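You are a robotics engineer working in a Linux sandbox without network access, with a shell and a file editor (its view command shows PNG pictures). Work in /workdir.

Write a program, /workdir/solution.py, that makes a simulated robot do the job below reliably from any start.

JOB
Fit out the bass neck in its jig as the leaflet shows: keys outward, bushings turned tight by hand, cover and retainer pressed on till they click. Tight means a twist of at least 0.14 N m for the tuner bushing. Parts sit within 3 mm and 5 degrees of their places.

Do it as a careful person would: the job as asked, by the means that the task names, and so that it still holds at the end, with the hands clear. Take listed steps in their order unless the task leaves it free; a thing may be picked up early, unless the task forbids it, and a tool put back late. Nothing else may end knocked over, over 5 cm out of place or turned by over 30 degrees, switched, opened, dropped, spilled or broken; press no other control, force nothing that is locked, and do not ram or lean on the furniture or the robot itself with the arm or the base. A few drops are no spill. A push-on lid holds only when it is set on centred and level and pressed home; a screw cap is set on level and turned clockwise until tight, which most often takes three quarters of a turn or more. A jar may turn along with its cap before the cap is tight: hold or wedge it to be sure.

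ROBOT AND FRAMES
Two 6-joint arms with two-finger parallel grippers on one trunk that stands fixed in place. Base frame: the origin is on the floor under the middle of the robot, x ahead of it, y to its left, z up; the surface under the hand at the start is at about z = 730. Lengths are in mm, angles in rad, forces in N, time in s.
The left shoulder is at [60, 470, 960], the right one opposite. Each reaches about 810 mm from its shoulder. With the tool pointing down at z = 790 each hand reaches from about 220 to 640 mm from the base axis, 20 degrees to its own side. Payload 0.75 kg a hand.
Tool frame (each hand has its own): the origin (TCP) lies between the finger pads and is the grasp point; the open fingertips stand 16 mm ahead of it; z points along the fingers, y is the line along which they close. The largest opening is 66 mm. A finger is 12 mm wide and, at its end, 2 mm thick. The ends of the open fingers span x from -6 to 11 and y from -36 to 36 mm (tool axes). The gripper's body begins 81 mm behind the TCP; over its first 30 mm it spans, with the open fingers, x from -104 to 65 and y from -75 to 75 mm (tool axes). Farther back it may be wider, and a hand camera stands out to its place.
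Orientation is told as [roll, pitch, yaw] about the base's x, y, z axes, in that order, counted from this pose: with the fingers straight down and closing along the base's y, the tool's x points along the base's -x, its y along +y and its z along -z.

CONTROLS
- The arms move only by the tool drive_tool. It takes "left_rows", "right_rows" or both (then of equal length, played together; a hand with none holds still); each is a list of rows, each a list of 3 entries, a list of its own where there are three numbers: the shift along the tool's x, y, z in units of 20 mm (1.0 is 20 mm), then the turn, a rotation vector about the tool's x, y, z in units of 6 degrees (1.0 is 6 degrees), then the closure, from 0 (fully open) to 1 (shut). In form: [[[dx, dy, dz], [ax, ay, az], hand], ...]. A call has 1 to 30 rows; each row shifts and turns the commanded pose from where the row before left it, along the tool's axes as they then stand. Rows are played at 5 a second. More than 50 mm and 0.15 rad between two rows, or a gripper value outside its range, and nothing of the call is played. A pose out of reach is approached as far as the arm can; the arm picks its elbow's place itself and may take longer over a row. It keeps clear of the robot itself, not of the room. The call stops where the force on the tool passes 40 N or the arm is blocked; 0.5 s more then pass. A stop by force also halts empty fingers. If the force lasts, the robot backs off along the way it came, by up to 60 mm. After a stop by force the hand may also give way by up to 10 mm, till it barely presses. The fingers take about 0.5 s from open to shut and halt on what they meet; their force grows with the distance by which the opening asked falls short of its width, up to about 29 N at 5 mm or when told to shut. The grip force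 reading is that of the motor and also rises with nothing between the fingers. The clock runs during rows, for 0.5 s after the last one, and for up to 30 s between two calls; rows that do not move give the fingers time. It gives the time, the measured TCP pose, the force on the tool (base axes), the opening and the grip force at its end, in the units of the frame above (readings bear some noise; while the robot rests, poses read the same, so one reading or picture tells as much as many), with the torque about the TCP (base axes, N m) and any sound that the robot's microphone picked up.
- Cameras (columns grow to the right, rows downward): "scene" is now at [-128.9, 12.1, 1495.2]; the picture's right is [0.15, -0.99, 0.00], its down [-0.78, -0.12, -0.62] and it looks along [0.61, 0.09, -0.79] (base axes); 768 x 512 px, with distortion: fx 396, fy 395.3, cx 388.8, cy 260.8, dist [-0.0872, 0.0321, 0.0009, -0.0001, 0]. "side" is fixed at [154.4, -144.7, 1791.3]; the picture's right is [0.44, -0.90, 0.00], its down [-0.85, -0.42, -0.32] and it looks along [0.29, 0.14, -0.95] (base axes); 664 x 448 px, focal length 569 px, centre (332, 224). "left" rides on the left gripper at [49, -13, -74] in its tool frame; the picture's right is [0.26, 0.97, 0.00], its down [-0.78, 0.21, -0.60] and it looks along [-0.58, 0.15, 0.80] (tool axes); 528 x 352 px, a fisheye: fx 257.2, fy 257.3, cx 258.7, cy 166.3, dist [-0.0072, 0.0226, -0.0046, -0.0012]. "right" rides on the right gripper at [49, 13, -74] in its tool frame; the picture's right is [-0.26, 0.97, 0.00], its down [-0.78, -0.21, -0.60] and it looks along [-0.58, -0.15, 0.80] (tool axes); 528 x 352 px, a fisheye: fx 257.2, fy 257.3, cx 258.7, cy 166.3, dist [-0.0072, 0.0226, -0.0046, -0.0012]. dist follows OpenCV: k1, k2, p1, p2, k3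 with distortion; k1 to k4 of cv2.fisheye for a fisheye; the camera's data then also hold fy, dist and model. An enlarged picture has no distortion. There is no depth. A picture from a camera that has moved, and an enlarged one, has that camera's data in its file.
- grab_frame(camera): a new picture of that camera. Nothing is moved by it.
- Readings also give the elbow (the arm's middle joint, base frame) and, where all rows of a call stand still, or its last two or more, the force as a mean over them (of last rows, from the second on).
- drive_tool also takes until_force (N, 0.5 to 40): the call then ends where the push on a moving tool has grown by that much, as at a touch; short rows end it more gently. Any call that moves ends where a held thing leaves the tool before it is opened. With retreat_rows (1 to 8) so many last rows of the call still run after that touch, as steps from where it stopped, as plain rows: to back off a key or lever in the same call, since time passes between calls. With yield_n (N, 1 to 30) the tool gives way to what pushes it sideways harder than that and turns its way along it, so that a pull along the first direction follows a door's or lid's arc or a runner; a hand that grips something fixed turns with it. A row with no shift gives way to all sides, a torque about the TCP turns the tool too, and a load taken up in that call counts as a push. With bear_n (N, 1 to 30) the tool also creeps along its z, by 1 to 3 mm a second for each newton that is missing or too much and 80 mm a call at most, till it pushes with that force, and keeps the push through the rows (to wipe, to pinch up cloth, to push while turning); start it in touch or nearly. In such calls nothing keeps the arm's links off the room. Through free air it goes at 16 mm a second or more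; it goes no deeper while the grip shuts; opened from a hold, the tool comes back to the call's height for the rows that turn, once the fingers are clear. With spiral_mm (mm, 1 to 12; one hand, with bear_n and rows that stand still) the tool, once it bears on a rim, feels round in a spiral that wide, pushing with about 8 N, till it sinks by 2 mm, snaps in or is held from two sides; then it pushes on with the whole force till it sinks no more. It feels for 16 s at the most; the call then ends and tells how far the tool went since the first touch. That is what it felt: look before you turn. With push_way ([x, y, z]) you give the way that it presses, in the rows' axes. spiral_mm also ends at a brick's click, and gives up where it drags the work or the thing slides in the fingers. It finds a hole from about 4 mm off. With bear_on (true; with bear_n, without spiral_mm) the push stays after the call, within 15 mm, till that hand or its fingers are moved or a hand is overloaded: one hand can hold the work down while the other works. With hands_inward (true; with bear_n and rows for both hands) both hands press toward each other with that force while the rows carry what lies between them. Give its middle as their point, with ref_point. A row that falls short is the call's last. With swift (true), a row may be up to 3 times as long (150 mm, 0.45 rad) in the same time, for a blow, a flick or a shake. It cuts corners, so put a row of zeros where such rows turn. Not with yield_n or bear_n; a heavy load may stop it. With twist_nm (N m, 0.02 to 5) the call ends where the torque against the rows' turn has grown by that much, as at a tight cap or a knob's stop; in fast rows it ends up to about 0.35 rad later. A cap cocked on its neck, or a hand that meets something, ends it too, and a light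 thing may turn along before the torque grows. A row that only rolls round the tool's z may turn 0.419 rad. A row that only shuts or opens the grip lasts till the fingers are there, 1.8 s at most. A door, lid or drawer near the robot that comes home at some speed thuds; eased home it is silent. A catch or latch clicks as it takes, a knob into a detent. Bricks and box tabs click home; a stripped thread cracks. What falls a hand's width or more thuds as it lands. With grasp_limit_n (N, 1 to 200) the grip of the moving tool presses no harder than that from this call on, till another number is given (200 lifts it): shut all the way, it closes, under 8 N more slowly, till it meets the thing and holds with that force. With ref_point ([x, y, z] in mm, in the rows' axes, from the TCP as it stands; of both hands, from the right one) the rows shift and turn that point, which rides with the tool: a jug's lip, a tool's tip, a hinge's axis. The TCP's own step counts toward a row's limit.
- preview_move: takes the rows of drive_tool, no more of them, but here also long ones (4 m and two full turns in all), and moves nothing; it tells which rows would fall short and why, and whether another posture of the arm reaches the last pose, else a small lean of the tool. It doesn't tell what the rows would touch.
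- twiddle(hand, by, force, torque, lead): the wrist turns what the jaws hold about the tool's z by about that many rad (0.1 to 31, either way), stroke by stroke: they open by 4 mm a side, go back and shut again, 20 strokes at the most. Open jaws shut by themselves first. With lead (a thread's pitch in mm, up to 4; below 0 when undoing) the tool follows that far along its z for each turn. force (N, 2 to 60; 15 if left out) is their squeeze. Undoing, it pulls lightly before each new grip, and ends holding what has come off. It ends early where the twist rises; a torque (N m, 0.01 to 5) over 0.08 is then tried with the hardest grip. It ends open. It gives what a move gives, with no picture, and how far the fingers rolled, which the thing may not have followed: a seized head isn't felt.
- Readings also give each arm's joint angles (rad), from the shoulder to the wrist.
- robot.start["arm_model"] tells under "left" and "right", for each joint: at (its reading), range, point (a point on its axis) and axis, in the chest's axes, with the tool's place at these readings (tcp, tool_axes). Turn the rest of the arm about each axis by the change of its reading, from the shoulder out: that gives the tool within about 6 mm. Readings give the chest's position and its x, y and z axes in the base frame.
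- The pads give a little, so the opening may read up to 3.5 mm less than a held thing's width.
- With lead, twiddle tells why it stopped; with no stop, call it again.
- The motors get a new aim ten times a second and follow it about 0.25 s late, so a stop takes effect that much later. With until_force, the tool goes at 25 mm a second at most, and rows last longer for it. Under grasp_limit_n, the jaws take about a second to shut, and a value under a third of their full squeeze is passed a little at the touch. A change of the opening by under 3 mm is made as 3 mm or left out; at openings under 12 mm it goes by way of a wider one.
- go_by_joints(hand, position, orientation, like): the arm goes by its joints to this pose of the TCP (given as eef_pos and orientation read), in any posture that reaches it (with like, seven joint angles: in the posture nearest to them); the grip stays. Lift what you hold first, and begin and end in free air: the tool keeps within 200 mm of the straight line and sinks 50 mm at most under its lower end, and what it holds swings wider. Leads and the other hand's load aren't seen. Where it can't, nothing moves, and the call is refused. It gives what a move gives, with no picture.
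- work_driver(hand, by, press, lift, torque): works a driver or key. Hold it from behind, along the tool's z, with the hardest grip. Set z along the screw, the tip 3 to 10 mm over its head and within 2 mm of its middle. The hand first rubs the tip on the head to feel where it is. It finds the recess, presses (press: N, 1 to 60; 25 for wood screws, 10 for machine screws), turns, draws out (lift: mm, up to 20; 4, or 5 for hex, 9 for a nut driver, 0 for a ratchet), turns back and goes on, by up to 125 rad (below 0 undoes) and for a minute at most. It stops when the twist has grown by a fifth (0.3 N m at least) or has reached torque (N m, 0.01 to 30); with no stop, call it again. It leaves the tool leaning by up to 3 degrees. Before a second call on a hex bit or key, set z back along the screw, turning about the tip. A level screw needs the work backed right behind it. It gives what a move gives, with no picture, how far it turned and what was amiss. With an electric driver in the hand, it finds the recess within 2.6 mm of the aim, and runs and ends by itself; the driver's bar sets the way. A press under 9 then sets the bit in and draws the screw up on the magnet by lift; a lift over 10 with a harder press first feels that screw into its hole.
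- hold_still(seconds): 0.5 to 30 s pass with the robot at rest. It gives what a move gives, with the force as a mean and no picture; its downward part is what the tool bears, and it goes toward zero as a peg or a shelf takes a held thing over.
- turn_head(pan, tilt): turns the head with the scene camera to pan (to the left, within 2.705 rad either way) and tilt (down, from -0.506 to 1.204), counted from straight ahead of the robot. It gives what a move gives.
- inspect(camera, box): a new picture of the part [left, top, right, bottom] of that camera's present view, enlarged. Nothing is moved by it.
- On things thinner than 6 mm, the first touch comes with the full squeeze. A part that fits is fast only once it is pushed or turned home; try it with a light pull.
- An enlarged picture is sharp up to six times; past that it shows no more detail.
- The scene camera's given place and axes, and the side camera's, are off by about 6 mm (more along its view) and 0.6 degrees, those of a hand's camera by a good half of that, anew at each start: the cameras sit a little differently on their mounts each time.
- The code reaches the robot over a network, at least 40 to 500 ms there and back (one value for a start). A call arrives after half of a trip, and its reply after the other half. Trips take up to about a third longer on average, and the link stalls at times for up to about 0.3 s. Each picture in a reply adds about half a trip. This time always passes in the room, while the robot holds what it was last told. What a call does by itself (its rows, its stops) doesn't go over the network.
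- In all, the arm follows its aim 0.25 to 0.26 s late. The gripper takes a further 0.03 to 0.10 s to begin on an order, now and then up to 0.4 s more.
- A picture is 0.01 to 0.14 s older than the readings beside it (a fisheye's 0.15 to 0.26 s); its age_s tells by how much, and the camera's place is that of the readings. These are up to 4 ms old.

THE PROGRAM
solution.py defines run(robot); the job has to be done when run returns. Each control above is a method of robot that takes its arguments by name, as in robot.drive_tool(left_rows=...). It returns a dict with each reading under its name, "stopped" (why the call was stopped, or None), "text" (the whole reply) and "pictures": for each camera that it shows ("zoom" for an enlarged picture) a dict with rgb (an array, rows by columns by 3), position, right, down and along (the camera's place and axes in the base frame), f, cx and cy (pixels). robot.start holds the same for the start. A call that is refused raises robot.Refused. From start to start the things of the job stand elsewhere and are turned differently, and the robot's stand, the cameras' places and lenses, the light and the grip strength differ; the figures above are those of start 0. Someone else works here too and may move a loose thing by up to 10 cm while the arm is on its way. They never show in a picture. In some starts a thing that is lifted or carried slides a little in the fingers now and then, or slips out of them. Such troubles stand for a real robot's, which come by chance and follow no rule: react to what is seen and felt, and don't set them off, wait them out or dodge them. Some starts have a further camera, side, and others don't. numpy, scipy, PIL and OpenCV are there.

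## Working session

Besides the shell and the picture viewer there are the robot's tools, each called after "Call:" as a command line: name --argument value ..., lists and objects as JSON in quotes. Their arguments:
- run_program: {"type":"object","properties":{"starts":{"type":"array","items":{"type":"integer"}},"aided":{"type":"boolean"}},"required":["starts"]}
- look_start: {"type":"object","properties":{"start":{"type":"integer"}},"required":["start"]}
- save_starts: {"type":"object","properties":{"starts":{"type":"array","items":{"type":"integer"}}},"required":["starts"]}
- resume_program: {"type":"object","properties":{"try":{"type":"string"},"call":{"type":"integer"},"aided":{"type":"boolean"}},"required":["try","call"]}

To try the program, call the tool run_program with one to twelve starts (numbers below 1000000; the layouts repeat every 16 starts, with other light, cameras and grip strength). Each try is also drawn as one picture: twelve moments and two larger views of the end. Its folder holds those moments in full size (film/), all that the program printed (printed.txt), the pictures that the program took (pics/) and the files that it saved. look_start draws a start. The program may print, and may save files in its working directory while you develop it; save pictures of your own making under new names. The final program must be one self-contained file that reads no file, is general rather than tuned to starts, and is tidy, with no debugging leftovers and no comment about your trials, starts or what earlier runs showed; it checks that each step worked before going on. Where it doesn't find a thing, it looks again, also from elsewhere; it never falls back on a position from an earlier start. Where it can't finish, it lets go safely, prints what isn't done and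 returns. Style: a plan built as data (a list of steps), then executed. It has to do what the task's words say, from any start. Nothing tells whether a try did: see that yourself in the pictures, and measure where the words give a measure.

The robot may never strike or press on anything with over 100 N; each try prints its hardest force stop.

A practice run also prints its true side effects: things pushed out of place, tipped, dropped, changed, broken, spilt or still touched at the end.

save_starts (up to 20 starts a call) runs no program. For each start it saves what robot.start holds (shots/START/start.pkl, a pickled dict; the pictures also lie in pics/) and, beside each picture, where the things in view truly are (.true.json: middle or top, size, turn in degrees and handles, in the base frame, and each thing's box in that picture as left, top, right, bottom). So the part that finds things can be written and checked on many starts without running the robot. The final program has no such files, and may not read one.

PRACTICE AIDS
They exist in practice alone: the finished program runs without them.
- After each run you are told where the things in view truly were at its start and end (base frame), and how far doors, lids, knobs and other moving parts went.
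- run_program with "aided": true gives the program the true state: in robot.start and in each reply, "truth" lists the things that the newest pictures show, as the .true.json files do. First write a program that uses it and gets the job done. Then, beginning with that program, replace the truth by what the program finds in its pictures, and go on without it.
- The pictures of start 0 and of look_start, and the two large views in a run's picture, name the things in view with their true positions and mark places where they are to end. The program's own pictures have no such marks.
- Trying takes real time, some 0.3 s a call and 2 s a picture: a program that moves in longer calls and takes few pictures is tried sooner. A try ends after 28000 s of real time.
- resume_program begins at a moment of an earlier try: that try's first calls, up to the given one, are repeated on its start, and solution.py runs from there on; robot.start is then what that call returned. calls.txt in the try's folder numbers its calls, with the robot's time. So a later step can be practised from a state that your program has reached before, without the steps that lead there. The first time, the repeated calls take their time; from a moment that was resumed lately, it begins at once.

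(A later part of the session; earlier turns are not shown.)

```bash
cd /workdir; ls; wc -l src/*.py solution.py; cat src/j_survey.py
```

```text
backup
dev
pics
runs
shots
solution.py
src
start0
   125 src/a_geom.py
   142 src/b_shape.py
   175 src/c_view.py
    78 src/d_kin.py
   155 src/e_parts.py
    52 src/f_belief.py
   216 src/g_arm.py
   293 src/h_cell.py
   226 src/i_plan.py
   445 src/j_survey.py
   238 src/k_hands.py
   127 src/l_spanner.py
   257 src/m_job.py
    45 src/n_run.py
  2600 solution.py
  5174 total
# ------------------------------------------------------------- finding things

# The kinds of loose parts, with about the area in square millimetres that each shows.
LOOSE = {"tuner": 1100, "washer": 250, "bushing": 185, "nut": 300, "cover": 450, "retainer": 150}
# Upward directions of parts that lean on something. Round parts need only one for each tilt.
ASLANT = [rz(2 * np.pi * k / n) @ ry(tilt * DEG) @ Z for tilt, n in ((18, 6), (36, 10)) for k in range(n)]
ROLLED = [rx(tilt * DEG) @ Z for tilt in range(14, 180, 14)]
LEANS = {"tuner": ASLANT, "washer": ROLLED[:6], "bushing": ROLLED, "nut": ASLANT, "cover": ASLANT, "retainer": ROLLED}
TILES = [np.array([x, y, 0.0]) for x in (-35, 115, 265, 415) for y in range(-540, 461, 200)]
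TILE_HALF, TILE_PIXELS, MAT_HEIGHT = (80, 105), np.array([64, 43]), 740.0
HEAD_SPOT = np.array([JIG_X, -250, 0])
# A lying bushing looks much like one with the same hexagon and its tube at the other end.
END_FOR_END = at(0, 0, TUBE_Z + HEX_Z) @ pose(ry(np.pi))


class Chart:
    """The edges of a view by their direction, laid out on a level grid a little above a point."""

    def __init__(self, view, foot, half, pixel, margin):
        self.view, self.centre, self.pixel = view, foot + 8 * Z, pixel
        self.half, self.margin = (np.array(half) / pixel).astype(int), int(margin / pixel)
        dx, dy = (cv2.Sobel(view.image, -1, *order) / 8 for order in ((1, 0), (0, 1)))
        xx, yy, xy = (dx * dx).sum(2), (dy * dy).sum(2), (dx * dy).sum(2)
        contrast = ((xx + yy) / 2 + np.hypot((xx - yy) / 2, xy)) / (2.5 + 0.05 * view.image.mean(2)) ** 2
        strength, angle = view.gate * contrast / (1 + contrast), np.arctan2(2 * xy, xx - yy)
        xs, ys = (np.arange(-n, n + 1) * pixel for n in self.half + self.margin)
        uv = view.project(self.centre + np.stack(np.meshgrid(xs, ys, 0.0, indexing="ij"), -1)[:, :, 0])
        slack = np.ones((1 + 2 * int(0.6 * pixel * view.f[0] / length(view.eye - self.centre) + 0.5),) * 2)
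        maps = np.array([view.sample(uv, cv2.dilate(strength * np.maximum(np.cos(angle - k * np.pi / 4), 0) ** 2, slack))
                         for k in range(8)])
        self.maps = (maps - 0.6 * maps.mean(0)) * view.within(uv)

    def scores(self, shape, T):
        """How well the edges fit a shape at T, for each shift on the grid; both main directions have to fit."""
        trace, eye = Trace(self.view, shape, T, most=90), self.view.eye
        rays = apply(T, trace.points) - eye
        cells = (eye + rays * (self.centre[2] - eye[2]) / rays[:, 2:] - self.centre)[:, :2] / self.pixel
        cells = np.clip(cells.round().astype(int) + self.margin, 0, 2 * self.margin)
        doubled = (trace.normals @ (1, 1j)) ** 2
        turns = (np.angle(doubled) * 4 / np.pi).round().astype(int) % 8
        crosswise = ((doubled * np.conj(doubled @ trace.span)).real < 0).astype(int)
        totals, (rows, columns) = np.zeros((2, *(2 * self.half + 1)), np.float32), 2 * self.half + 1
        for (i, j), k, half, span in zip(cells, turns, crosswise, trace.span):
            cv2.scaleAdd(self.maps[k, i:i + rows, j:j + columns], span, totals[half], totals[half])
        means = totals / (np.bincount(crosswise, trace.span, 2)[:, None, None] + 1e-6).astype(np.float32)
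        return 0.7 * means.min(0) + 0.3 * means.max(0)

    def best(self, shape, poses, count, least):
        """The best places for a shape in one of these poses, each with its score."""
        scores = np.array([self.scores(shape, T) for T in poses])
        top = scores.max(0)
        peaks = np.argwhere((top >= cv2.dilate(top, np.ones((13, 13)))) & (top > least))
        return [(top[i, j], shifted(poses[scores[:, i, j].argmax()], np.r_[((i, j) - self.half) * self.pixel, 0]))
                for i, j in sorted(peaks, key=lambda peak: -top[tuple(peak)])[:count]]


def outlines(view, shape, foot, half):
    """The best places for a large shape that lies flat near a point."""
    middle = shape.rows[:, :3].mean(0) * (1, 1, 0)
    poses = [at(*foot, turn) @ at(*-middle) for turn in np.arange(0, 360, 1.5) * DEG]
    return [T for _, T in Chart(view, foot, half, 4.0, 600).best(shape, poses, 3, 0.0)]


def narrowed(views, shape, T, cov, known=()):
    """A shape's fit to several views, one after the other."""
    backed = span = 0.0
    for view in views:
        fit = match(view, shape, T, cov + spread(0.2, 0.2, 0.02, 0.02), known)
        if fit.score > 0.4 and fit.span > 150:
            drive = (fit.information + np.linalg.inv(3 * cov)) @ gap(T, fit.T)
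            cov = np.linalg.inv(np.linalg.inv(cov) + fit.information)
            T = nudged(T, cov @ drive)
        backed, span = backed + fit.score * fit.span, span + fit.span
    return Fit(T, np.linalg.inv(cov), backed / (span + 1e-9), span)


def turnings(kind, up, foot):
    """Poses of a shape that rests at a point, turned all round in steps that suit its size."""
    shape = SHAPES[kind]
    period = 2 * np.pi / (KINDS[kind].folds if abs(up[2]) == 1 else 1)
    count = int(np.ceil(period / np.clip(4 / shape.radius, 3 * DEG, 20 * DEG)))
    return [at(*foot, period * k / count) @ resting(shape, up) for k in range(count)]


def square(size):
    return np.ones((2 * int(size / 2) + 1,) * 2, np.uint8)


def shades(view):
    """How grey and how black each pixel is, as the parts look from afar."""
    logs = np.log(view.image + 14)
    tint = logs - logs.mean(2, keepdims=True)
    return (1 / (1 + ((tint * tint).sum(2) / 0.15 ** 2) ** 3),
            (tint[..., 0] > tint[..., 1]) / (1 + (view.image.max(2) / 55) ** 8))


def sift(view, foot):
    """Keep only the edges beside grey or black."""
    scale = view.f[0] / length(view.eye - foot)
    odd = cv2.erode(np.maximum(*shades(view)).astype(np.float32), np.ones((int(0.5 * scale + 1),) * 2))
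    view.gate = cv2.dilate(odd, np.ones((2 * int(1.2 * scale + 0.5) + 1,) * 2))


def explain(view, known):
    """Make a view blind to the edges of known things and to the jig's lettering."""
    view.blank(LABEL)
    for shape, T in known:
        trace = Trace(view, shape, T, [other for other in known if other[1] is not T], 4000)
        along = trace.normals[:, ::-1] * (1, -1) * trace.scale[:, None] * shape.step * 0.6
        cv2.polylines(view.blind, np.stack([trace.uv - along, trace.uv + along], 1).round().astype(np.int32), False, 1, 3)


def foot_of(shape, T):
    """The point under a shape's middle at the height of its lowest corner."""
    return np.r_[apply(T, shape.middle)[:2], apply(T, shape.corners)[:, 2].min()]


def grounded(kind, T, eye, known):
    """A part seen at T, moved along the line of sight on to what bears it; and whether that is level there."""
    shape = SHAPES[kind]
    middle, foot = apply(T, shape.middle), foot_of(shape, T)[2]
    levels = [place[2, 3] + top for other, place in known if other is SHAPES["neck"] for top in (BOARD_Z, HEAD_Z)]
    for level in sorted(levels + [PLATE_Z, POCKET_Z, 0.0, TABLE_Z] + [PEG_Z] * (kind == "washer"), reverse=True):
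        shift = (eye - middle) * (level - foot) / (eye - middle)[2]
        under = np.r_[(middle + shift)[:2], level - 0.5]
        if any(other.inside(apply(inv(place), [under]))[0] for other, place in known):
            break
    return shifted(T, shift), np.abs(under[[0, 0, 1, 1]] - MAT).min() > 0.7 * shape.radius


def is_holder(kind, middle):
    """Whether what looks like a part with its middle here is rather the holder of another kind."""
    return any(length(middle[:2] - place) < 5 for other, places in HOLDERS.items() if other != kind for place in places)


class Sighting:
    """A part that a picture may show; worth is the length of its edges that is found beyond chance."""

    def __init__(self, kind, view, fit, cov, level):
        self.kind, self.shape, self.view, self.cov, self.level = kind, SHAPES[kind], view, cov, level
        self.thing = None
        self.take(fit)

    def take(self, fit):
        self.T, self.score, self.worth = fit.T, fit.score, (fit.score - 0.25) * fit.span * (1 + 0.15 * self.level)
        self.foot = foot_of(self.shape, fit.T)


def sightings(view, foot, half, kinds, known, thorough):
    """What a sifted view may show of parts round a point: upright ones, or with more thoroughness
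    also lying and then leaning ones."""
    chart = Chart(view, foot, half, 1.0, 70)
    if (chart.maps.max(0)[55:-55, 55:-55] > 0.4).sum() < 60:
        return []
    found = []
    for kind in kinds:
        shape, lies = SHAPES[kind], KINDS[kind].lies[:None if thorough else 1]
        leans = LEANS[kind][:0 if thorough < 2 else None]
        guesses = [(*guess, k < len(lies)) for k, up in enumerate(lies + leans)
                   for guess in chart.best(shape, turnings(kind, up, foot), 6, 0.22)]
        guesses = sorted(guesses, key=lambda guess: -guess[0] - 0.03 * guess[2])[:12 + 6 * thorough]
        if kind == "bushing":
            guesses += [(score, T @ END_FOR_END, rests) for score, T, rests in guesses[:6] if abs(T[2, 2]) < 0.1]
        for _, T, rests in guesses:
            T, level = grounded(kind, T, view.eye, known)
            middle, level = apply(T, shape.middle), level and rests
            cov = about(middle, T, (1.5, 1.5, 0.2, 0.4, 0.4, 6) if level else (2, 2, 4, 6, 6, 6))
            if middle[0] > TABLE_X and not is_holder(kind, middle):
                fit = refine([view], shape, T, T, 3 * cov, known, (3.0, 2.0, 1.0))
                found.append(Sighting(kind, view, fit, cov, level))
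    return found


def patches(view, foot, half, known, wanted):
    """Grey or black patches that nothing known accounts for, each taken for the likeliest kind of part."""
    scale, odd = view.f[0] / length(view.eye - foot), np.maximum(*shades(view)) > 0.5
    for shape, T in known:
        for _, _, corners in shape.solids[3 * (shape is SHAPES["kit"]):]:
            view.blank(apply(T, corners))
    odd = (odd & (cv2.dilate(view.blind, square(3 * scale)) == 0)).astype(np.uint8)
    odd = cv2.morphologyEx(cv2.morphologyEx(odd, cv2.MORPH_CLOSE, square(scale)), cv2.MORPH_OPEN, square(2.5 * scale))
    count, labels = cv2.connectedComponents(cv2.dilate(odd, square(8 * scale)))
    found = []
    for rows, columns in (np.nonzero((labels == k) & (odd > 0)) for k in range(1, count)):
        area, black = len(rows) / scale ** 2, np.median(view.image[rows, columns].max(1)) < 60
        kind = min(LOOSE, key=lambda kind: abs(np.log(area / LOOSE[kind]))
                   - 0.5 * (black and kind == "cover") - (kind in wanted))
        shape, ray = SHAPES[kind], view.T[:3, :3] @ np.r_[((columns.mean(), rows.mean()) - view.c) / view.f, 1]
        middle = view.eye + ray * (0.5 * shape.middle[2] - view.eye[2]) / ray[2]
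        if area > 60 and (np.abs(middle - foot)[:2] < half).all() and middle[0] > MAT[0]:
            fit = Fit(at(*(middle - shape.middle)[:2], 0), None, 0.5, min(1.3 * area, 200))
            found.append(Sighting(kind, view, fit, spread(5, 5, 5, 5), False))
    return found


def distinct(seen, least):
    """The best of these sightings, each with edges of its own."""
    kept = []
    for one in sorted(seen, key=lambda one: -one.worth):
        if one.worth > least:
            eye = one.view.eye
            points = apply(one.T, one.shape.showing(apply(inv(one.T), eye))[::3, :3])
            taken = [other.shape.hides(apply(inv(other.T), points + (points - eye) * 0.2), apply(inv(other.T), eye), 1.5)
                     for other in kept]
            if np.sum(taken, 0).astype(bool).mean() < 0.3:
                kept.append(one)
    return kept


def credible(one, views, known, least):
    """Whether a sighting lies where a part can lie, and edges of all directions back it up in views
    whose cameras may each be a little off."""
    corners = apply(one.T, one.shape.corners)
    contact = min(shape.clearance(apply(inv(T), corners), 5.0).min() for shape, T in known)
    housed = one.T[2, 2] > 0.8 and any(length(one.T[:2, 3] - place) < 6 for place in HOLLOWS.get(one.kind, ()))
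    least -= 0.06 * (one.level and one.worth > 150)
    if not -2.5 - 8 * housed < contact < 3 or one.worth < 60 or one.score < least - 0.12 or one.foot[0] < TABLE_X:
        return False
    slack = spread(1.5, 1.5, 0.3, 0.3) * (one.shape.radius / 35) ** 2
    traces = [Trace(view, one.shape, match(view, one.shape, one.T, slack, known).T, known) for view in views]
    traces, weakest = [trace for trace in traces if len(trace.uv)], []
    for trace in traces:
        facing = (trace.normals @ np.array(across(TURNS[:12]))[:, :2].T) ** 2 * trace.span[:, None]
        weakest.append((trace.support() @ facing / (facing.sum(0) + 1e-9)).min())
    score, backers = rate(traces)[0], sum(rate([trace])[0] > least - 0.13 for trace in traces)
    return score > least and backers >= min(2, len(traces)) and np.mean(weakest) > 0.6 * score


def plain(view, foot, kind, known):
    """The sighting of a part that one view shows beyond doubt to rest on a level place near a point, if there is one."""
    seen = sorted(sightings(view, foot, (15, 15), [kind], known, 1), key=lambda one: -one.worth)
    return [best for best in seen[:1] if best.level and best.score > 0.55 and best.worth > 80 and not any(
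        one.worth > 0.75 * best.worth and angle_between(one.T[:3, 2], best.T[:3, 2]) > 0.4 for one in seen)]


def identified(views, foot, expected, others, known):
    """The part that several views show best round a point, be it of the expected kind or of another."""
    seen = []
    for kinds in ([expected], others):
        guesses = [one for view in views for one in sightings(view, foot, (25, 25), kinds, known, 2)]
        for one in sorted(guesses, key=lambda one: -one.worth)[:14]:
            fits = [refine(views, one.shape, one.T, one.T, 6 * one.cov, known, (12.0, 8.0, 5.0, 3.0, 1.5)[k:]) for k in (0, 3)]
            one.take(max((narrowed(views, one.shape, fit.T, 0.1 * one.cov, known) for fit in fits), key=lambda fit: fit.score))
            if credible(one, views, known, FAINTEST[one.kind] + 0.08 if one.kind == expected else 0.53):
                seen.append(one)
        seen.sort(key=lambda one: -one.worth * (1.5 if one.kind == expected else 1))
        if seen and (seen[0].score > 0.55 or seen[0].worth > 200):
            break
    return seen


class Scout(Cell):
    """Finding the kit and its parts. Leads are sightings that no hand's camera has confirmed yet.
    A mishap is a place round which a stray part may lie."""

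    def __init__(self, robot):
        super().__init__(robot)
        self.leads, self.neck, self.white, self.mishap = [], None, None, None

    def known(self):
        return [(thing.shape, thing.T) for thing in self.things if thing.sure or thing.kind not in LOOSE]

    def forget(self, things):
        for thing in things:
            self.things.remove(thing)
            self.belief.forget(thing)

    def kit_fit(self, views, T, cov):
        return narrowed(views, self.kit.shape, T, cov, [(shape, T @ place) for shape, place in self.known()[1:]])

    def overview(self):
        """Find the kit with the head's camera; gives the whole picture and its enlarged tiles in the kit's frame,
        with their colours set so that the jig's plate is a light grey."""
        before = [] if self.kit_place is None else [self.kit_place]
        for pan, tilt in ((0.0, 0.95), (0.3, 0.85), (-0.3, 0.85)):
            self.robot.turn_head(pan=pan, tilt=tilt)
            whole = View(self.robot.grab_frame(camera="scene")["pictures"]["scene"])
            places = before + outlines(whole, self.kit.shape, np.array([500, 0, MAT_HEIGHT]), (350, 450))
            fit = max((self.kit_fit([whole], T, spread(8, 8, 0.8, 1.5)) for T in places), key=lambda fit: fit.score)
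            if fit.score > (0.3 if before else 0.45):
                break
        else:
            raise Trouble("the jig is not seen")
        views = [whole]
        for foot in TILES:
            middle = np.clip(whole.project(apply(fit.T, foot + 8 * Z)), TILE_PIXELS, whole.size - TILE_PIXELS)
            box = np.r_[middle - TILE_PIXELS, middle + TILE_PIXELS].round().astype(int)
            views.append(View(self.robot.inspect(camera="scene", box=box.tolist())["pictures"]["zoom"]))
        T = self.kit_fit(views + views, fit.T, spread(4, 6, 0.6, 0.6)).T
        upright = rot(np.cross(T[:3, 2], Z))
        self.place_kit(pose(upright @ T[:3, :3], whole.eye + upright @ (T[:3, 3] - whole.eye)))
        for view in views:
            view.T = inv(T) @ view.T
        if self.white is None:
            self.white = np.median(whole.sample(whole.project([(JIG_X, y, PLATE_Z) for y in range(-320, -190, 5)])), 0)
        for view in views:
            view.image *= 205 / self.white
        return views

    def place_kit(self, T):
        """Tell the arms where the kit stands, unless they know that already."""
        if self.kit_place is None or length(gap(self.kit_place, T) * (1, 1, 0, 0, 0, 400)) > 4:
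            self.kit_place = T
            for arm in self.arms.values():
                arm.start_over(inv(T))

    def place_neck(self, views):
        """Find the neck: flat on the mat, or else on whatever it has come to rest on."""
        shape, fits = SHAPES["neck"], []
        perched = [(height, (5, 5, 8, 2, 8, 1)) for height in (20, 0, 40, 60)]
        for height, doubts in [(0, (4, 4, 0.02, 0.003, 0.01, 1)), *perched]:
            fits += [narrowed(views, shape, T, about(apply(T, shape.middle), T, doubts), self.known()[:1])
                     for T in outlines(views[0], shape, np.array([60, 0, height]), (220, 160))]
            fit = max(fits, key=lambda fit: fit.score)
            if fit.score > 0.7:
                break
        if fit.score < 0.45:
            raise Trouble("the neck is not seen")
        flat = abs(fit.T[2, 3]) < 1 and fit.T[2, 2] > np.cos(DEG)
        cov = spread(0.5, 0.1, 0.02, 0.1) if flat else spread(1, 1, 0.3, 0.15)
        if self.neck is None:
            self.neck = Thing("neck", self.belief, fit.T, cov)
            self.things.append(self.neck)
        self.neck.put(at(*fit.T[:2, 3], 0, yaw_of(fit.T)) if flat else fit.T, cov)
        self.neck.sure = True

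    def survey(self):
        """Park the arms and find anew where the loose parts lie."""
        self.park_both()
        views = self.overview()
        self.forget([thing for thing in self.things if thing.kind in LOOSE and not thing.fitted])
        if self.neck is None or not self.neck.fitted:
            self.place_neck(views)
        known, seen = self.known(), []
        for view, foot in zip(views[1:], TILES):
            for corners in [LEAFLET] + [apply(self.neck.T, solid[2]) for solid in self.neck.shape.solids]:
                view.blank(corners)
            sift(view, foot)
            explain(view, known)
            seen += sightings(view, foot, TILE_HALF, list(filter(self.missing, LOOSE)), known, 0)
        seen = distinct(seen, 12)
        known += [(one.shape, one.T) for one in seen if one.worth > 45]
        wanted = [kind for kind in LOOSE if sum(one.kind == kind and one.worth > 45 for one in seen) < self.missing(kind)]
        for view, foot in zip(views[1:], TILES):
            seen += patches(view, foot, TILE_HALF, known, wanted)
        seen = distinct(seen, 12)
        self.leads = seen
        for kind in LOOSE:
            for one in [one for one in seen if one.kind == kind and one.worth > 35][:self.missing(kind)]:
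                one.thing = Thing(kind, self.belief, one.T, one.cov)
                self.things.append(one.thing)
        for arm in self.arms.values():
            if not arm.oriented:
                self.orient(arm)

    def missing(self, kind):
        return KINDS[kind].count - len(self.parts(kind, True))

    def unconfirmed(self):
        return [kind for kind in LOOSE if sum(part.sure for part in self.parts(kind)) < self.missing(kind)]

    def examine(self, kind, foot):
        """Look closely at a place, and put what is seen there in place of what was supposed."""
        known, views = self.known(), []
        for swing, tilt in ((0, -10), (75, 15), (-50, -30)):
            views.append(self.visit(foot + 10 * Z, 60 + 0.6 * SHAPES[kind].radius, swing, tilt))
            explain(views[-1], known)
            seen = (identified(views, foot, kind, [other for other in self.unconfirmed() if other != kind], known)
                    if len(views) > 1 else plain(views[0], foot, kind, known))
            if seen:
                break
        spots = [foot] + [one.foot for one in seen[:1]]
        spent = [lead for lead in self.leads if min(length((lead.foot - spot)[:2]) for spot in spots) < 12]
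        self.leads = [lead for lead in self.leads if lead not in spent]
        self.forget([lead.thing for lead in spent if lead.thing])
        for one in seen[:1]:
            part = Thing(one.kind, self.belief, one.T, one.cov * (1.0 if one.level else 0.1))
            self.things.append(part)
            self.aim_view(views[-1])
            part.sure = self.measure(views[-1], part, FAINTEST[part.kind]).found
            if part.sure:
                return part
            self.forget([part])

    def refind(self, part):
        """Look anew where a part was last; if it is gone from there, no loose part is trusted any more."""
        part.sure = False
        foot = foot_of(part.shape, grounded(part.kind, part.T, part.centre + 1000 * Z, self.known())[0])
        try:
            found = part is not self.neck and self.examine(part.kind, foot)
        finally:
            self.forget([part] * (part in self.things and part is not self.neck))
        if not found or found.kind != part.kind:
            self.leads, self.mishap = [], None if part is self.neck else foot
            for thing in self.things:
                thing.sure = thing.fitted

    def scan(self, foot, kinds):
        """What a wide view from a hand shows of such parts round a point, beside those that are accounted for."""
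        try:
            view = self.visit(foot, 120, 0, -25, size=None)
        except Trouble:
            return []
        supposed = [(thing.shape, thing.T) for thing in self.things]
        view.blank(LEAFLET)
        explain(view, supposed)
        return distinct(sightings(view, foot, TILE_HALF, kinds, supposed, 1), 12)

    def look_round(self, kind):
        """Search round the place of a mishap."""
        foot, self.mishap = self.mishap * (1, 1, 0), None
        for lead in self.scan(foot, [kind])[:3]:
            if lead.worth > 25 and self.examine(kind, lead.foot):
                break

    def sweep(self, kind):
        """Search the table with the hands' cameras, from the head outward."""
        for foot in sorted(TILES[:18], key=lambda foot: length(foot - HEAD_SPOT)):
            seen = self.scan(foot, [kind])
            self.leads += seen
            if any(one.score > 0.55 and one.worth > 70 for one in seen):
                break

    def find(self, kind, but=()):
        """A loose part of this kind that a hand's camera has confirmed. Of clear leads, that nearest the head comes first."""
        def promise(lead):
            away = np.abs(lead.foot - HEAD_SPOT)[:2]
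            worth = 80 if lead.worth > 35 and (away < (70, 120)).all() else min(lead.worth, 80)
            return worth * (5 if lead.kind == kind else 0.1 if lead.thing else 1) - 0.01 * length(away)

        if self.mishap is not None and kind in LOOSE:
            self.look_round(kind)
        for search, tries in ((None, 1), (self.survey, 6), (functools.partial(self.sweep, kind), 5)):
            if search:
                search()
            for k in range(tries + 1):
                for part in reversed(self.parts(kind)):
                    if part.sure and part not in but:
                        return part
                if self.leads and k < tries:
                    lead = max(self.leads, key=promise)
                    self.examine(lead.kind, lead.foot)
            if kind not in LOOSE and search:
                break
        raise Trouble(f"no {kind} is found")
```

```bash
cd /workdir; cat src/m_job.py src/n_run.py
```

```text
# -------------------------------------------------------------------- the job

POCKETS = [at(JIG_X + x, y, POCKET_Z, 0 if x > 0 else np.pi) for x, y in HOLES]
NECK_HOME, HEADSTOCK = at(JIG_X, 0, NECK_Z), np.array([0, -255.0, 0])
ASSEMBLY = joined([(SHAPES["neck"], NECK_HOME)] + [(SHAPES["tuner"], T) for T in POCKETS])
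SIDINGS = [(x, y, 0) for y in range(-365, -466, -20) for x in range(10, 231, 22)] + [(228, -120, 0), (228, -70, 0)]
# How far a fitted part may be seen to stand and to lean from its goal (mm, degrees).
SLACK = {"tuner": (1.5, 3.5), "washer": (2.8, 15), "nut": (2.0, 4.5), "cover": (2.5, 8), "retainer": (2.5, 10)}


def sits(part, goal, ease=1.0):
    (shift, tilt), miss = ease * np.array(SLACK[part.kind]), gap(goal, part.T)[:3]
    return (length(miss * (1, 1, 1 if miss[2] > 0 else 0.3)) < shift and angle_between(goal[:3, 2], part.T[:3, 2]) < tilt * DEG
            and abs(wrap(yaw_of(part.T) - yaw_of(goal), 2 * np.pi / KINDS[part.kind].folds)) < 8 * DEG)


def covered(points):
    """Whether any of these points lies under or close beside the neck and its tuners once they are in the jig."""
    return min(ASSEMBLY.clearance(ring(points[:, :2], z), 20.0).min() for z in (21.0, 35.0)) < 8


class Fitter(Hands):
    """The steps of the leaflet. Each raises Trouble unless it is seen to have worked."""

    def __init__(self, robot):
        super().__init__(robot)
        self.threaded, self.clicks_due = None, {}
        self.faults = (Trouble, robot.Refused, ValueError, cv2.error)

    def recover(self, lost):
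        """Let go with both hands, and look anew for a part that is lost or was held."""
        for arm in self.arms.values():
            lost = arm.held or lost
            if not arm.parked:
                with contextlib.suppress(*self.faults):
                    self.let_go(arm)
        self.allow_drift(1.2)
        if lost:
            self.threaded = None
            with contextlib.suppress(*self.faults):
                self.refind(lost)

    def confirm(self, arm, part, test):
        """Whether a part that has been let go is seen to pass a test: at once, or else after looks from two more sides."""
        slide = spread(3, 3, 8, 8)
        self.see(arm, part, slide)
        if not test():
            self.belief.fade(part, 1.0, spread(1, 1.5, 4, 2))
            for swing in (60, -60):
                self.measure(self.visit(part.centre, 60, swing, 10), part, FAINTEST[part.kind], slide)
        return test()

    def accept(self, arm, part, goal, ease=1.0):
        """Count a part as fitted only if it is seen at its goal."""
        part.fitted = False
        if not self.confirm(arm, part, lambda: sits(part, goal, ease)):
            raise Trouble(f"the {part.kind} does not sit right")
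        part.fitted = True

    def in_place(self, kind, goals):
        """Whether the next part of a kind sits at one of these goals already; it then counts as fitted."""
        part = self.find(kind)
        part.fitted = any(sits(part, goal) for goal in goals)
        return part.fitted

    def vacant(self, kind, goals):
        taken = [part.T[:2, 3] for part in self.parts(kind, True)]
        return [T for T in goals if all(length(T[:2, 3] - place) > 20 for place in taken)]

    def clear_jig(self):
        """Move aside the parts that the keys or the neck would cover."""
        for _ in range(8):
            part = next((thing for thing in self.things if thing.kind in LOOSE and thing.kind != "tuner" and not thing.fitted
                         and covered(apply(thing.T, thing.shape.corners))), None)
            if part is None:
                return
            if not part.sure:
                self.examine(part.kind, part.centre * (1, 1, 0))
                continue
            spots = [T for T in self.roomy(SIDINGS, part) if not covered(ring(circle(30, *T[:2, 3]), 0))]
            arm, _, goal = self.bring(part.kind, [T @ rest for T in spots[:4] for rest in KINDS[part.kind].rests([Z])[:12]])
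            self.set_down(arm, goal)
        raise Trouble("the jig is not clear")

    def fit_tuner(self):
        goals = self.vacant("tuner", POCKETS)
        if self.in_place("tuner", goals):
            return
        arm, part, goal = self.bring("tuner", goals)
        self.seat(arm, goal, PLATE_Z - POCKET_Z, (2.3, 2.0))
        arm.follow(arm.line(self.holding_at(arm, goal), 2), pushing(3))
        self.release(arm, goal, spread(0.5, 1.5, 3, 1.5))
        self.accept(arm, part, goal)

    def recheck(self, *kinds):
        """Look again at the fitted parts of these kinds; one that has left its place counts as loose again."""
        for part in [part for kind in kinds for part in self.parts(kind, True)]:
            self.accept(self.face(part.centre, 80), part, part.T, 1.4)

    def neck_is_home(self, arms=None):
        """Whether the neck is seen to lie in the jig at both of its ends."""
        def worst():
            return max(length(apply(self.neck.T, end) - apply(NECK_HOME, end)) / most
                       for end, most in ((HEADSTOCK, 1.6), (290 * Y, 3.0)))

        if worst() < 3:
            for swing in (-70, 70, 0):
                self.visit(apply(NECK_HOME, HEADSTOCK + HEAD_Z * Z), 70, swing, 0, arms=arms, size=300)
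        return worst() < 1

    def fit_neck(self):
        self.find("neck")
        if not self.neck_is_home():
            if self.neck.T[0, 3] < JIG_X - 60:
                self.recheck("tuner")
            if not self.neck_is_home([self.lay_neck()]):
                raise Trouble("the neck does not sit right")
        self.neck.fitted = True

    def lay_neck(self):
        """One hand holds the neck where it balances; the other, which is returned, watches the holes meet the posts."""
        arm, neck, goal = self.bring("neck", [NECK_HOME])
        head, rim = apply(goal, HEADSTOCK), POCKET_Z + POST_TOP - NECK_Z
        watcher, T = self.vantage(head + 50 * Z, 70, 0, -15, [other for other in self.arms.values() if other is not arm], 45)
        watcher.closure, watcher.parked = 0.0, False
        self.cross(watcher, T)
        self.bearings(watcher, head, 300, neck)

        def watch():
            self.check_hold(arm, apply(neck.T, HEADSTOCK + HEAD_Z * Z), watcher, 300)
            return apply(neck.T, HEADSTOCK) - head

        arm.move(self.holding_at(arm, pose(goal[:3, :3], neck.T[:3, 3] * (1, 1, 0)), NECK_Z + rim + 19), 8)
        self.check_hold(arm, size=340)
        arm.follow(arm.paced([arm.q, *arm.line(self.holding_at(arm, goal, rim + 19), 30)], 12))
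        watch()
        for attempt in range(6):
            arm.settle(self.holding_at(arm, goal, rim + 11), 1.2, 3, apply(self.belief[neck], HEADSTOCK))
            if length(watch()[:2]) < 2.0:
                arm.move(self.holding_at(arm, goal, rim - 12), 5)
                height = watch()[2]
                if height < rim - 2.5:
                    break
                arm.move(shifted(arm.tool, 22 * Z), 6)
        else:
            raise Trouble("the neck does not go over the posts")
        for attempt in range(8):
            if height > 5 and attempt < 3:
                arm.follow(arm.line(self.holding_at(arm, goal, 1), 4), pushing(2 * attempt))
            else:
                arm.stir(self.holding_at(arm, goal), 1.2 + 0.3 * attempt, pushing(4))
            height = watch()[2]
            if height < 1.2:
                break
        self.release(arm, goal, about(head, goal, (0.7, 0.7, 2, 0.3, 0.5, 0.1)))
        self.bearings(arm, neck.centre, 340)
        return watcher

    def posts(self, kind, height, turns):
        """The poses at this height on the posts that have no part of this kind yet."""
        return self.vacant(kind, [at(*tuner.T[:2, 3], height, turn) for tuner in self.parts("tuner", True) for turn in turns])

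    def slide_on(self, arm, goal, height):
        """Put the held part over its post and down to so high above the goal, as far as the fingers allow."""
        part = arm.held
        self.seat(arm, goal, POCKET_Z + POST_TOP - goal[2, 3], (3.0, 2.7), 2.5)
        height = max(height, self.free_rise(arm, goal))
        for attempt in range(5):
            arm.move(self.holding_at(arm, goal, max(height, part.T[2, 3] - goal[2, 3] - 12) - 0.7), 3)
            above = part.T[2, 3] - goal[2, 3]
            if above < height + 2 + 0.5 * attempt:
                return
            if arm.force[2] > 3:
                arm.stir(self.holding_at(arm, goal, above - 2), 1.5, pushing(1))
        raise Trouble(f"the {part.kind} sticks on its post")

    def fit_washer(self):
        goals = self.posts("washer", FACE_Z, [0])
        if self.in_place("washer", goals):
            return
        arm, part, goal = self.bring("washer", goals)
        self.slide_on(arm, goal, 0.0)
        self.release(arm, goal, spread(1.0, 0.5, 1, 1))
        self.accept(arm, part, goal)

    def height_of(self, arm, part, goal):
        """How far a bushing is seen to stand above its goal."""
        part.put(pose(rz(yaw_of(part.T)), goal[:3, 3] + 5 * Z), spread(0.4, 4, 1, 15))
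        self.see(arm, part)
        return part.T[2, 3] - goal[2, 3]

    def fit_bushing(self):
        """Put a bushing on a post, unless one is loose there already, and turn it tight."""
        if self.threaded is None:
            arm, part, goal = self.bring("bushing", self.posts("bushing", FACE_Z + WASHER_Z - TUBE_Z, TURNS[:4]))
            self.slide_on(arm, goal, TUBE_Z + 0.5)
            self.release(arm, shifted(goal, 7.5 * Z), spread(0.4, 3, 1, 10))
            self.threaded = arm, part, goal
        arm, part, goal = self.threaded
        spanner = Spanner(self, arm, goal)
        for attempt in itertools.count():
            height = self.height_of(arm, part, goal)
            if height < 6.5:
                break
            if attempt == 8:
                raise Trouble("a bushing does not pass its washer")
            spanner.jiggle(yaw_of(part.T), attempt)
        spanner.tighten(yaw_of(part.T), height)
        if self.height_of(arm, part, goal) > 1.8:
            raise Trouble("a bushing is not down on its washer")
        part.fitted, self.threaded = True, None

    def insert(self, kind, homes, rim, sinks):
        """Put a part into its hole in the neck, whose rim it meets so high above its home there.
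        Only the nut is free to land too far along, which a new try makes up for."""
        before, bias = self.neck.T, np.zeros(3)
        arm, part, goal = self.bring(kind, [before @ home for home in homes])
        home = inv(before) @ goal
        for slack in (1.3, 1.6, 2.2) if kind == "nut" else (2.2,) * 3:
            aim = shifted(self.neck.T @ home, -bias)
            self.seat(arm, aim, rim, sinks)
            arm.follow(arm.line(self.holding_at(arm, aim, self.free_rise(arm, aim)), 2), pushing(3))
            self.check_hold(arm, aim[:3, 3] + rim * Z)
            goal = self.neck.T @ home
            miss = gap(goal, part.T)[:2]
            if length(miss) < slack and angle_between(goal[:3, 2], part.T[:3, 2]) < 12 * DEG:
                break
            bias[0] += 0.7 * np.clip(miss[0], -2.5, 2.5) * (kind == "nut")
        self.release(arm, goal, spread(0.4, 1.5, 2, 1))
        return arm, part, goal

    def fit_nut(self):
        homes = [at(0, NUT_Y, SLOT_Z, turn) for turn in (0, np.pi)]
        if not self.in_place("nut", [self.neck.T @ home for home in homes]):
            self.accept(*self.insert("nut", homes, BOARD_Z - SLOT_Z, (3.5, 1.5)))

    def click_in(self, kind, home, rim, sinks):
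        clicks = self.clicks_due.setdefault(kind, self.clicks + 1)
        if self.clicks >= clicks and self.in_place(kind, [self.neck.T @ home]):
            return
        arm, part, goal = self.insert(kind, [home], rim, sinks)
        if not self.confirm(arm, part, lambda: length(gap(goal, part.T)[:3] * (1, 1, 0.4)) < 2):
            raise Trouble(f"the {kind} is not in its hole")
        arm = self.press(part, clicks)
        if self.clicks < clicks:
            raise Trouble(f"the {kind} does not click")
        part.put(goal, spread(0.4, 1, 1, 1))
        self.accept(arm, part, goal)

    def fit_cover(self):
        self.click_in("cover", at(0, COVER_Y, HEAD_Z - TAB_Z), TAB_Z, (3.0, 0.5))

    def fit_retainer(self):
        self.click_in("retainer", at(*RETAINER_XY, HEAD_Z - PIN_Z), PIN_Z, (3.0, 1.5))

    def check_all(self):
        self.recheck("nut", "cover", "retainer")
# ------------------------------------------------------------------- the plan

# A step with a kind is done as long as so many parts of that kind are fitted; any other, once it has worked.
Step = collections.namedtuple("Step", "name action kind count", defaults=(None, 1))
FIVE = range(1, 6)
PLAN = [
    Step("find the jig, the neck and the parts", Fitter.survey),
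    Step("clear the jig", Fitter.clear_jig),
    *(Step(f"set tuner {k} in its pocket, key outward", Fitter.fit_tuner, "tuner", k) for k in FIVE),
    Step("lay the neck over the posts", Fitter.fit_neck, "neck"),
    *(Step(f"put washer {k} on its post", Fitter.fit_washer, "washer", k) for k in FIVE),
    *(Step(f"turn bushing {k} tight", Fitter.fit_bushing, "bushing", k) for k in FIVE),
    Step("set the nut in its slot", Fitter.fit_nut, "nut"),
    Step("press the cover on", Fitter.fit_cover, "cover"),
    Step("press the retainer on", Fitter.fit_retainer, "retainer"),
    Step("see that the small parts still sit", Fitter.check_all),
]
ATTEMPTS = 10


def attempt(fitter, step):
    """Whether a step works; if not, both hands let go."""
    fitter.allow_drift(0.3)
    try:
        step.action(fitter)
    except fitter.faults as trouble:
        print(f"Could not {step.name}: {trouble}.")
        fitter.recover(getattr(trouble, "lost", None))
        return False
    return True


def run(robot):
    fitter, worked, tries = Fitter(robot), set(), collections.Counter()
    while True:
        undone = [step for step in PLAN
                  if (len(fitter.parts(step.kind, True)) < step.count if step.kind else step not in worked)]
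        if not undone or tries[undone[0]] == ATTEMPTS:
            break
        tries[undone[0]] += 1
        if attempt(fitter, undone[0]):
            worked.add(undone[0])
    with contextlib.suppress(*fitter.faults):
        fitter.park_both()
    print("Not done: " + "; ".join(step.name for step in undone) + "." if undone else "The neck is fitted out.")
```

```bash
cd /workdir; cat src/k_hands.py
```

```text
# ------------------------------------------------------------------- handling

ON_THE_FLAT = spread(5, 0.1, 0.2, 10)
NECK_WEIGHT = 7.0


def pushing(force):
    return np.array([0, 0, -force, 0, 0, 0.0])


class Hands(Scout):
    """Picking up, setting down and seating."""

    def pick(self, part, job):
        """Take a part by a grip and lift it; False if it lies otherwise than planned for."""
        arm, expected, width, touch = job.arm, part.T, job.pinch.width, KINDS[part.kind].touch
        _, opening, aside = self.leeway(part.T @ job.grip, width, part)
        arm.closure = 1 - opening / OPENING
        self.grips_tried.append(part.T @ job.grip)
        over = apply(part.T, part.shape.corners)[:, 2].max() - apply(part.T @ job.grip, tip_corners(0))[:, 2].min() + 3
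        self.travel(arm, backed(part.T @ job.grip, max(over + 4, 24)))
        bias = np.zeros(3)

        def sight():
            if not self.look(arm, apply(part.T, job.pinch.point), part, ON_THE_FLAT):
                raise Trouble(f"a {part.kind} is not where it was seen", part)

        for attempt in range(4):
            sight()
            moved = gap(expected, part.T)
            if length(moved[:3]) > 6 or length(moved[3:]) > 10 * DEG:
                self.grips_tried.pop()
                return False
            arm.settle(backed(shifted(part.T @ job.grip, aside), 10 if opening > width + 18 else max(over, 8)), 1.0, 3)
            if attempt == 0:
                sight()
            tool = shifted(part.T @ job.grip, aside)
            lands = self.clearance(apply(shifted(tool, -1.5 * Z), tip_corners(width + 2)), part, 1.0).min() < 0
            arm.follow(arm.line(shifted(tool, -Z - bias), 5), pushing(4 * lands))
            if lands and arm.force[2] < 4:
                arm.follow([arm.joints(shifted(tool, -2 * Z - bias))] * 2, pushing(6))
            miss = gap(tool, arm.tool)[:3]
            closing = miss @ tool[:3, 1]
            highest = 1.4 + abs(tool[2, 0]) if lands else 1.0 if arm.force[2] > 5 else 1.5 + 0.3 * attempt
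            if (abs(closing) < 2.3 + 0.4 * attempt and length((miss - closing * tool[:3, 1])[:2]) < 2.2 + 0.2 * attempt
                    and -3.2 < miss[2] < highest):
                break
            if miss[2] < 3.5:
                bias = np.clip(bias + 0.7 * miss, (-3, -3, -1), (3, 3, 0.5 if lands else 1.5))
            arm.move(backed(arm.tool, 14), 7)
        else:
            raise Trouble(f"the fingers do not get round the {part.kind}")
        for force in (touch, touch + 5):
            arm.grip(0, min(force, 200))
            if arm.width < width + 0.8:
                break
        if abs(arm.width + 1.0 - width) > 2.5:
            raise Trouble(f"the fingers did not close on the {part.kind}", part)
        inside = inv(arm.tool) @ part.T
        inside[1, 3] -= apply(inside, job.pinch.point)[1]
        part.put(inside, about(apply(inside, job.pinch.point), inside, (1, 0.3, 0.7, 0.8, 4, 3)), arm)
        arm.held, arm.job, arm.taken_at = part, job, arm.tool
        arm.load = -pushing(NECK_WEIGHT * (part.kind == "neck"))
        arm.move(shifted(arm.tool, 22 * Z), 6)
        self.check_hold(arm)
        if touch < 200 and job.pinch.cost < POOR:
            arm.grip(0)
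        return True

    def check_hold(self, arm, target=None, watcher=None, size=220):
        """See how the part sits in the fingers now."""
        part, inside = arm.held, self.belief[arm.held]
        pivot = apply(inside, arm.job.pinch.point)
        self.belief.fade(part, 1.0, about(pivot, inside, (0.15, 0.03, 0.1, 0.05, 0.5, 0.3)))
        slide = about(pivot, inside, (2.5, 0.3, 2, 1, 10, 6) if part.kind != "neck" else (3, 0.3, 2, 1.5, 3, 1))
        if arm.width < arm.job.pinch.width - 4:
            raise Trouble(f"the {part.kind} has slipped from the fingers", part)
        if not self.look(watcher or arm, apply(arm.tool, pivot) if target is None else target, part, slide, size):
            raise Trouble(f"the {part.kind} is not in the fingers as it should be", part)

    def see(self, arm, part, slide=None):
        """Make out a part that has been let go: from where the hand is, or else from other sides."""
        if not self.look(arm, part.centre, part, slide):
            for swing, tilt in ((0, -10), (70, 10), (-70, 10)):
                if self.measure(self.visit(part.centre, 60, swing, tilt), part, FAINTEST[part.kind], slide).found:
                    return
            raise Trouble(f"the {part.kind} is not seen where it was put", part)

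    def holding_at(self, arm, T, rise=0.0):
        """The tool's pose that has the held part at T, or so much above it."""
        return shifted(T, rise * Z) @ inv(self.belief[arm.held])

    def release(self, arm, T, cov):
        """Open the fingers and lift them off the part, which is then expected at T."""
        part = arm.held
        arm.load = np.zeros(6)
        arm.grip(arm.width + 9)
        part.put(T, cov)
        arm.held = None
        arm.move(shifted(arm.tool, 28 * Z), 9)

    def free_rise(self, arm, T):
        """How near to T the fingertips let the held part come down."""
        return next((h for h in np.arange(0, 6, 0.5)
                     if self.room(self.holding_at(arm, T, h), arm.width, arm.held, cap=1.0) > 0), 6.0)

    def set_down(self, arm, T):
        """Stand the held part on a level place or a peg, and see how it comes to rest."""
        part = arm.held
        upright = min(T[2, 2], (arm.taken_at @ self.belief[part])[2, 2]) > 0.995
        if any(np.allclose(T[:3, 3], peg[:3, 3], atol=0.1) for peg in WASHER_PEGS):
            self.seat(arm, T, PEG_TOP - PEG_Z, (2.2, 0.8), 2.5)
        else:
            self.travel(arm, self.holding_at(arm, T, 14))
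            self.check_hold(arm)
            foot = apply(part.T, part.shape.corners)[:, 2].min() - apply(T, part.shape.corners)[:, 2].min()
            T = shifted(T, (part.T[2, 3] - T[2, 3] - foot) * Z)
            arm.move(self.holding_at(arm, T, self.free_rise(arm, T) - 0.7), 4)
        self.release(arm, shifted(T, (part.T[:3, 3] - T[:3, 3]) * (1, 1, 0)), spread(1.2, 0.1, 0.2, 3))
        if not (upright and self.look(arm, part.centre, part, ON_THE_FLAT)):
            self.refind(part)

    def bring(self, kind, goals):
        """Get a part into a hand that can take it to one of the goals, regrasping on the way."""
        put_off = []
        for _ in range(12):
            part = self.find(kind, put_off)
            job = Planner(self, part).plan(goals)
            least = -0.3 if job is None else 0.3 if job.poor else 1.0 if kind == "cover" else None
            if least and kind in LOOSE and self.shove(part, least):
                continue
            if job is None:
                put_off.append(part)
                if len(put_off) == len(self.parts(kind)):
                    raise Trouble(f"no way is seen to carry the {kind}", part)
            elif self.pick(part, job):
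                if job.final:
                    return job.arm, part, job.goal
                self.set_down(job.arm, job.goal)
        raise Trouble(f"the {kind} could not be brought to its place")

    def let_go(self, arm):
        """Put back what a hand still holds, open it and lift it clear."""
        part, arm.trim = arm.held, np.zeros(6)
        if part and arm.width > arm.job.pinch.width - 4:
            with contextlib.suppress(Trouble):
                self.travel(arm, shifted(arm.taken_at, 20 * Z), 25)
                arm.move(shifted(arm.taken_at, 0.5 * Z), 4)
        if part:
            part.put(part.T, spread(3, 1, 3, 3))
        arm.held, arm.load = None, np.zeros(6)
        arm.grip(max(arm.width, min(arm.width + 12, 40 + 26 * (part is self.neck))))
        arm.follow(arm.paced([arm.q, arm.raised(arm.tool, 40)], 10))

    def fingertip(self, point, part, stroke=0.0):
        """An arm and a pose with the tip of its shut fingers at a point, from which they can make a stroke."""
        def poses_for(arm):
            grid = np.array(list(itertools.product(range(-90, 91, 30), range(0, 46, 5))))
            poses = [tool_at(point, arm.heading(point) + a * DEG, b * DEG) @ at(-TIP[0] - 4.6 * (b > 0), 0, -TIP[2])
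                     for a, b in grid]
            costs = ((grid / (90, 15)) ** 2).sum(1) + arm.strain(np.array([shifted(T, stroke) for T in poses]))
            return np.array(poses), costs

        return self.easiest(self.arms.values(), poses_for,
                            lambda T: min(self.room(shifted(T, share * stroke + Z), 0, part) for share in (0, 0.5, 1)) > 1.2)

    def shove(self, part, least):
        """Push a part that is hemmed in a little way into the open, lengthwise if it can be;
        False if there is no way that gains it at least so much room."""
        corners, foot, radius = apply(part.T, part.shape.corners), foot_of(part.shape, part.T), part.shape.radius
        probes = np.vstack([ring(circle(radius + more), 5.0) for more in (5, 15)]) + foot

        def gain(way):
            free = min(self.clearance(corners + far * way + 2.5 * Z, part, 1.0).min() for far in (4, 10, 16, 22, 28)) > 0
            borne = self.clearance(ring(circle(radius), -4.0) + foot + 28 * way, part, 1.0).max() < 0
            more = np.mean(self.clearance(probes + 26 * way, part, 4.0) - self.clearance(probes, part, 4.0))
            return more if free and borne else -np.inf

        for way in sorted(across(TURNS), key=lambda way: -(gain(way) + 0.1) * np.ptp(corners @ way))[:6]:
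            for height in np.arange(foot[2] + 2, corners[:, 2].max() - 2.5) if gain(way) > least else ():
                upper = corners[corners[:, 2] > height + 1]
                start = np.r_[upper.mean(0)[:2], height] - (radius + 9) * way
                stroke = (((upper - start) @ way).min() + 28) * way
                swept = np.vstack([ring(circle(7), 0.0) + start + share * stroke for share in (0, 0.5, 1)])
                if self.clearance(swept, part, 2.0).min() > 0.7:
                    try:
                        arm, T = self.fingertip(start, part, stroke)
                    except Trouble:
                        break
                    arm.closure = 1.0
                    self.travel(arm, shifted(T, 15 * Z))
                    self.bearings(arm, start)
                    arm.settle(T, 0.8, 3)
                    arm.move(shifted(T, stroke), 3)
                    arm.move(shifted(T, stroke - 5 * way + 30 * Z), 8)
                    self.refind(part)
                    return True
        return False

    def press(self, part, clicks):
        """Press on a part's top with shut fingers, harder and harder, till there have been so many clicks."""
        top = apply(part.T, part.shape.corners[:, 2].max() * Z)
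        arm, T = self.fingertip(top, part)
        arm.closure = 1.0
        self.travel(arm, shifted(T, 20 * Z))
        self.bearings(arm, top)
        arm.settle(shifted(T, 5 * Z), 0.8, 4)
        arm.move(T, 3)
        for force in (6, 11, 16, 20, 24, 27, 30, 32):
            arm.follow([arm.joints(shifted(T, -Z))] * 2, pushing(force))
            if self.clicks >= clicks or length(arm.force) > 32:
                break
        arm.follow([arm.joints(T)] * 2)
        arm.move(shifted(T, 25 * Z), 8)
        return arm

    def seat(self, arm, goal, rim, sinks, force=4.0):
        """Put the held part into its hole. It meets the rim so high above the goal and is in once it has sunk
        by the first of the sinks, or after a thorough search by the second."""
        part, mouth = arm.held, goal[:3, 3] + rim * Z
        self.travel(arm, self.holding_at(arm, goal, rim + 12))
        for _ in range(4):
            self.check_hold(arm, mouth)
            arm.settle(self.holding_at(arm, goal, rim + 3.5), 0.8, 3, self.belief[part][:3, 3])
            self.check_hold(arm, mouth)
            arm.move(self.holding_at(arm, goal, rim - 1), 3)
            bias = np.zeros(3)
            for rounds in range(7):
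                if mouth[2] - part.T[2, 3] > sinks[rounds > 2]:
                    return
                if part.T[2, 3] - mouth[2] > 6:
                    self.mishap = goal[:3, 3]
                    raise Trouble(f"something is in the way of the {part.kind}")
                search = (arm.stir, arm.wiggle)[rounds % 2]
                search(shifted(self.holding_at(arm, goal, rim - sinks[0] - 0.3), -bias), 1.6 + 0.25 * rounds, pushing(force))
                bias[:2] = np.clip(bias + 0.6 * (part.T[:3, 3] - mouth), -2, 2)[:2]
            arm.move(shifted(arm.tool, 12 * Z), 4)
        raise Trouble(f"the {part.kind} does not go in")
```

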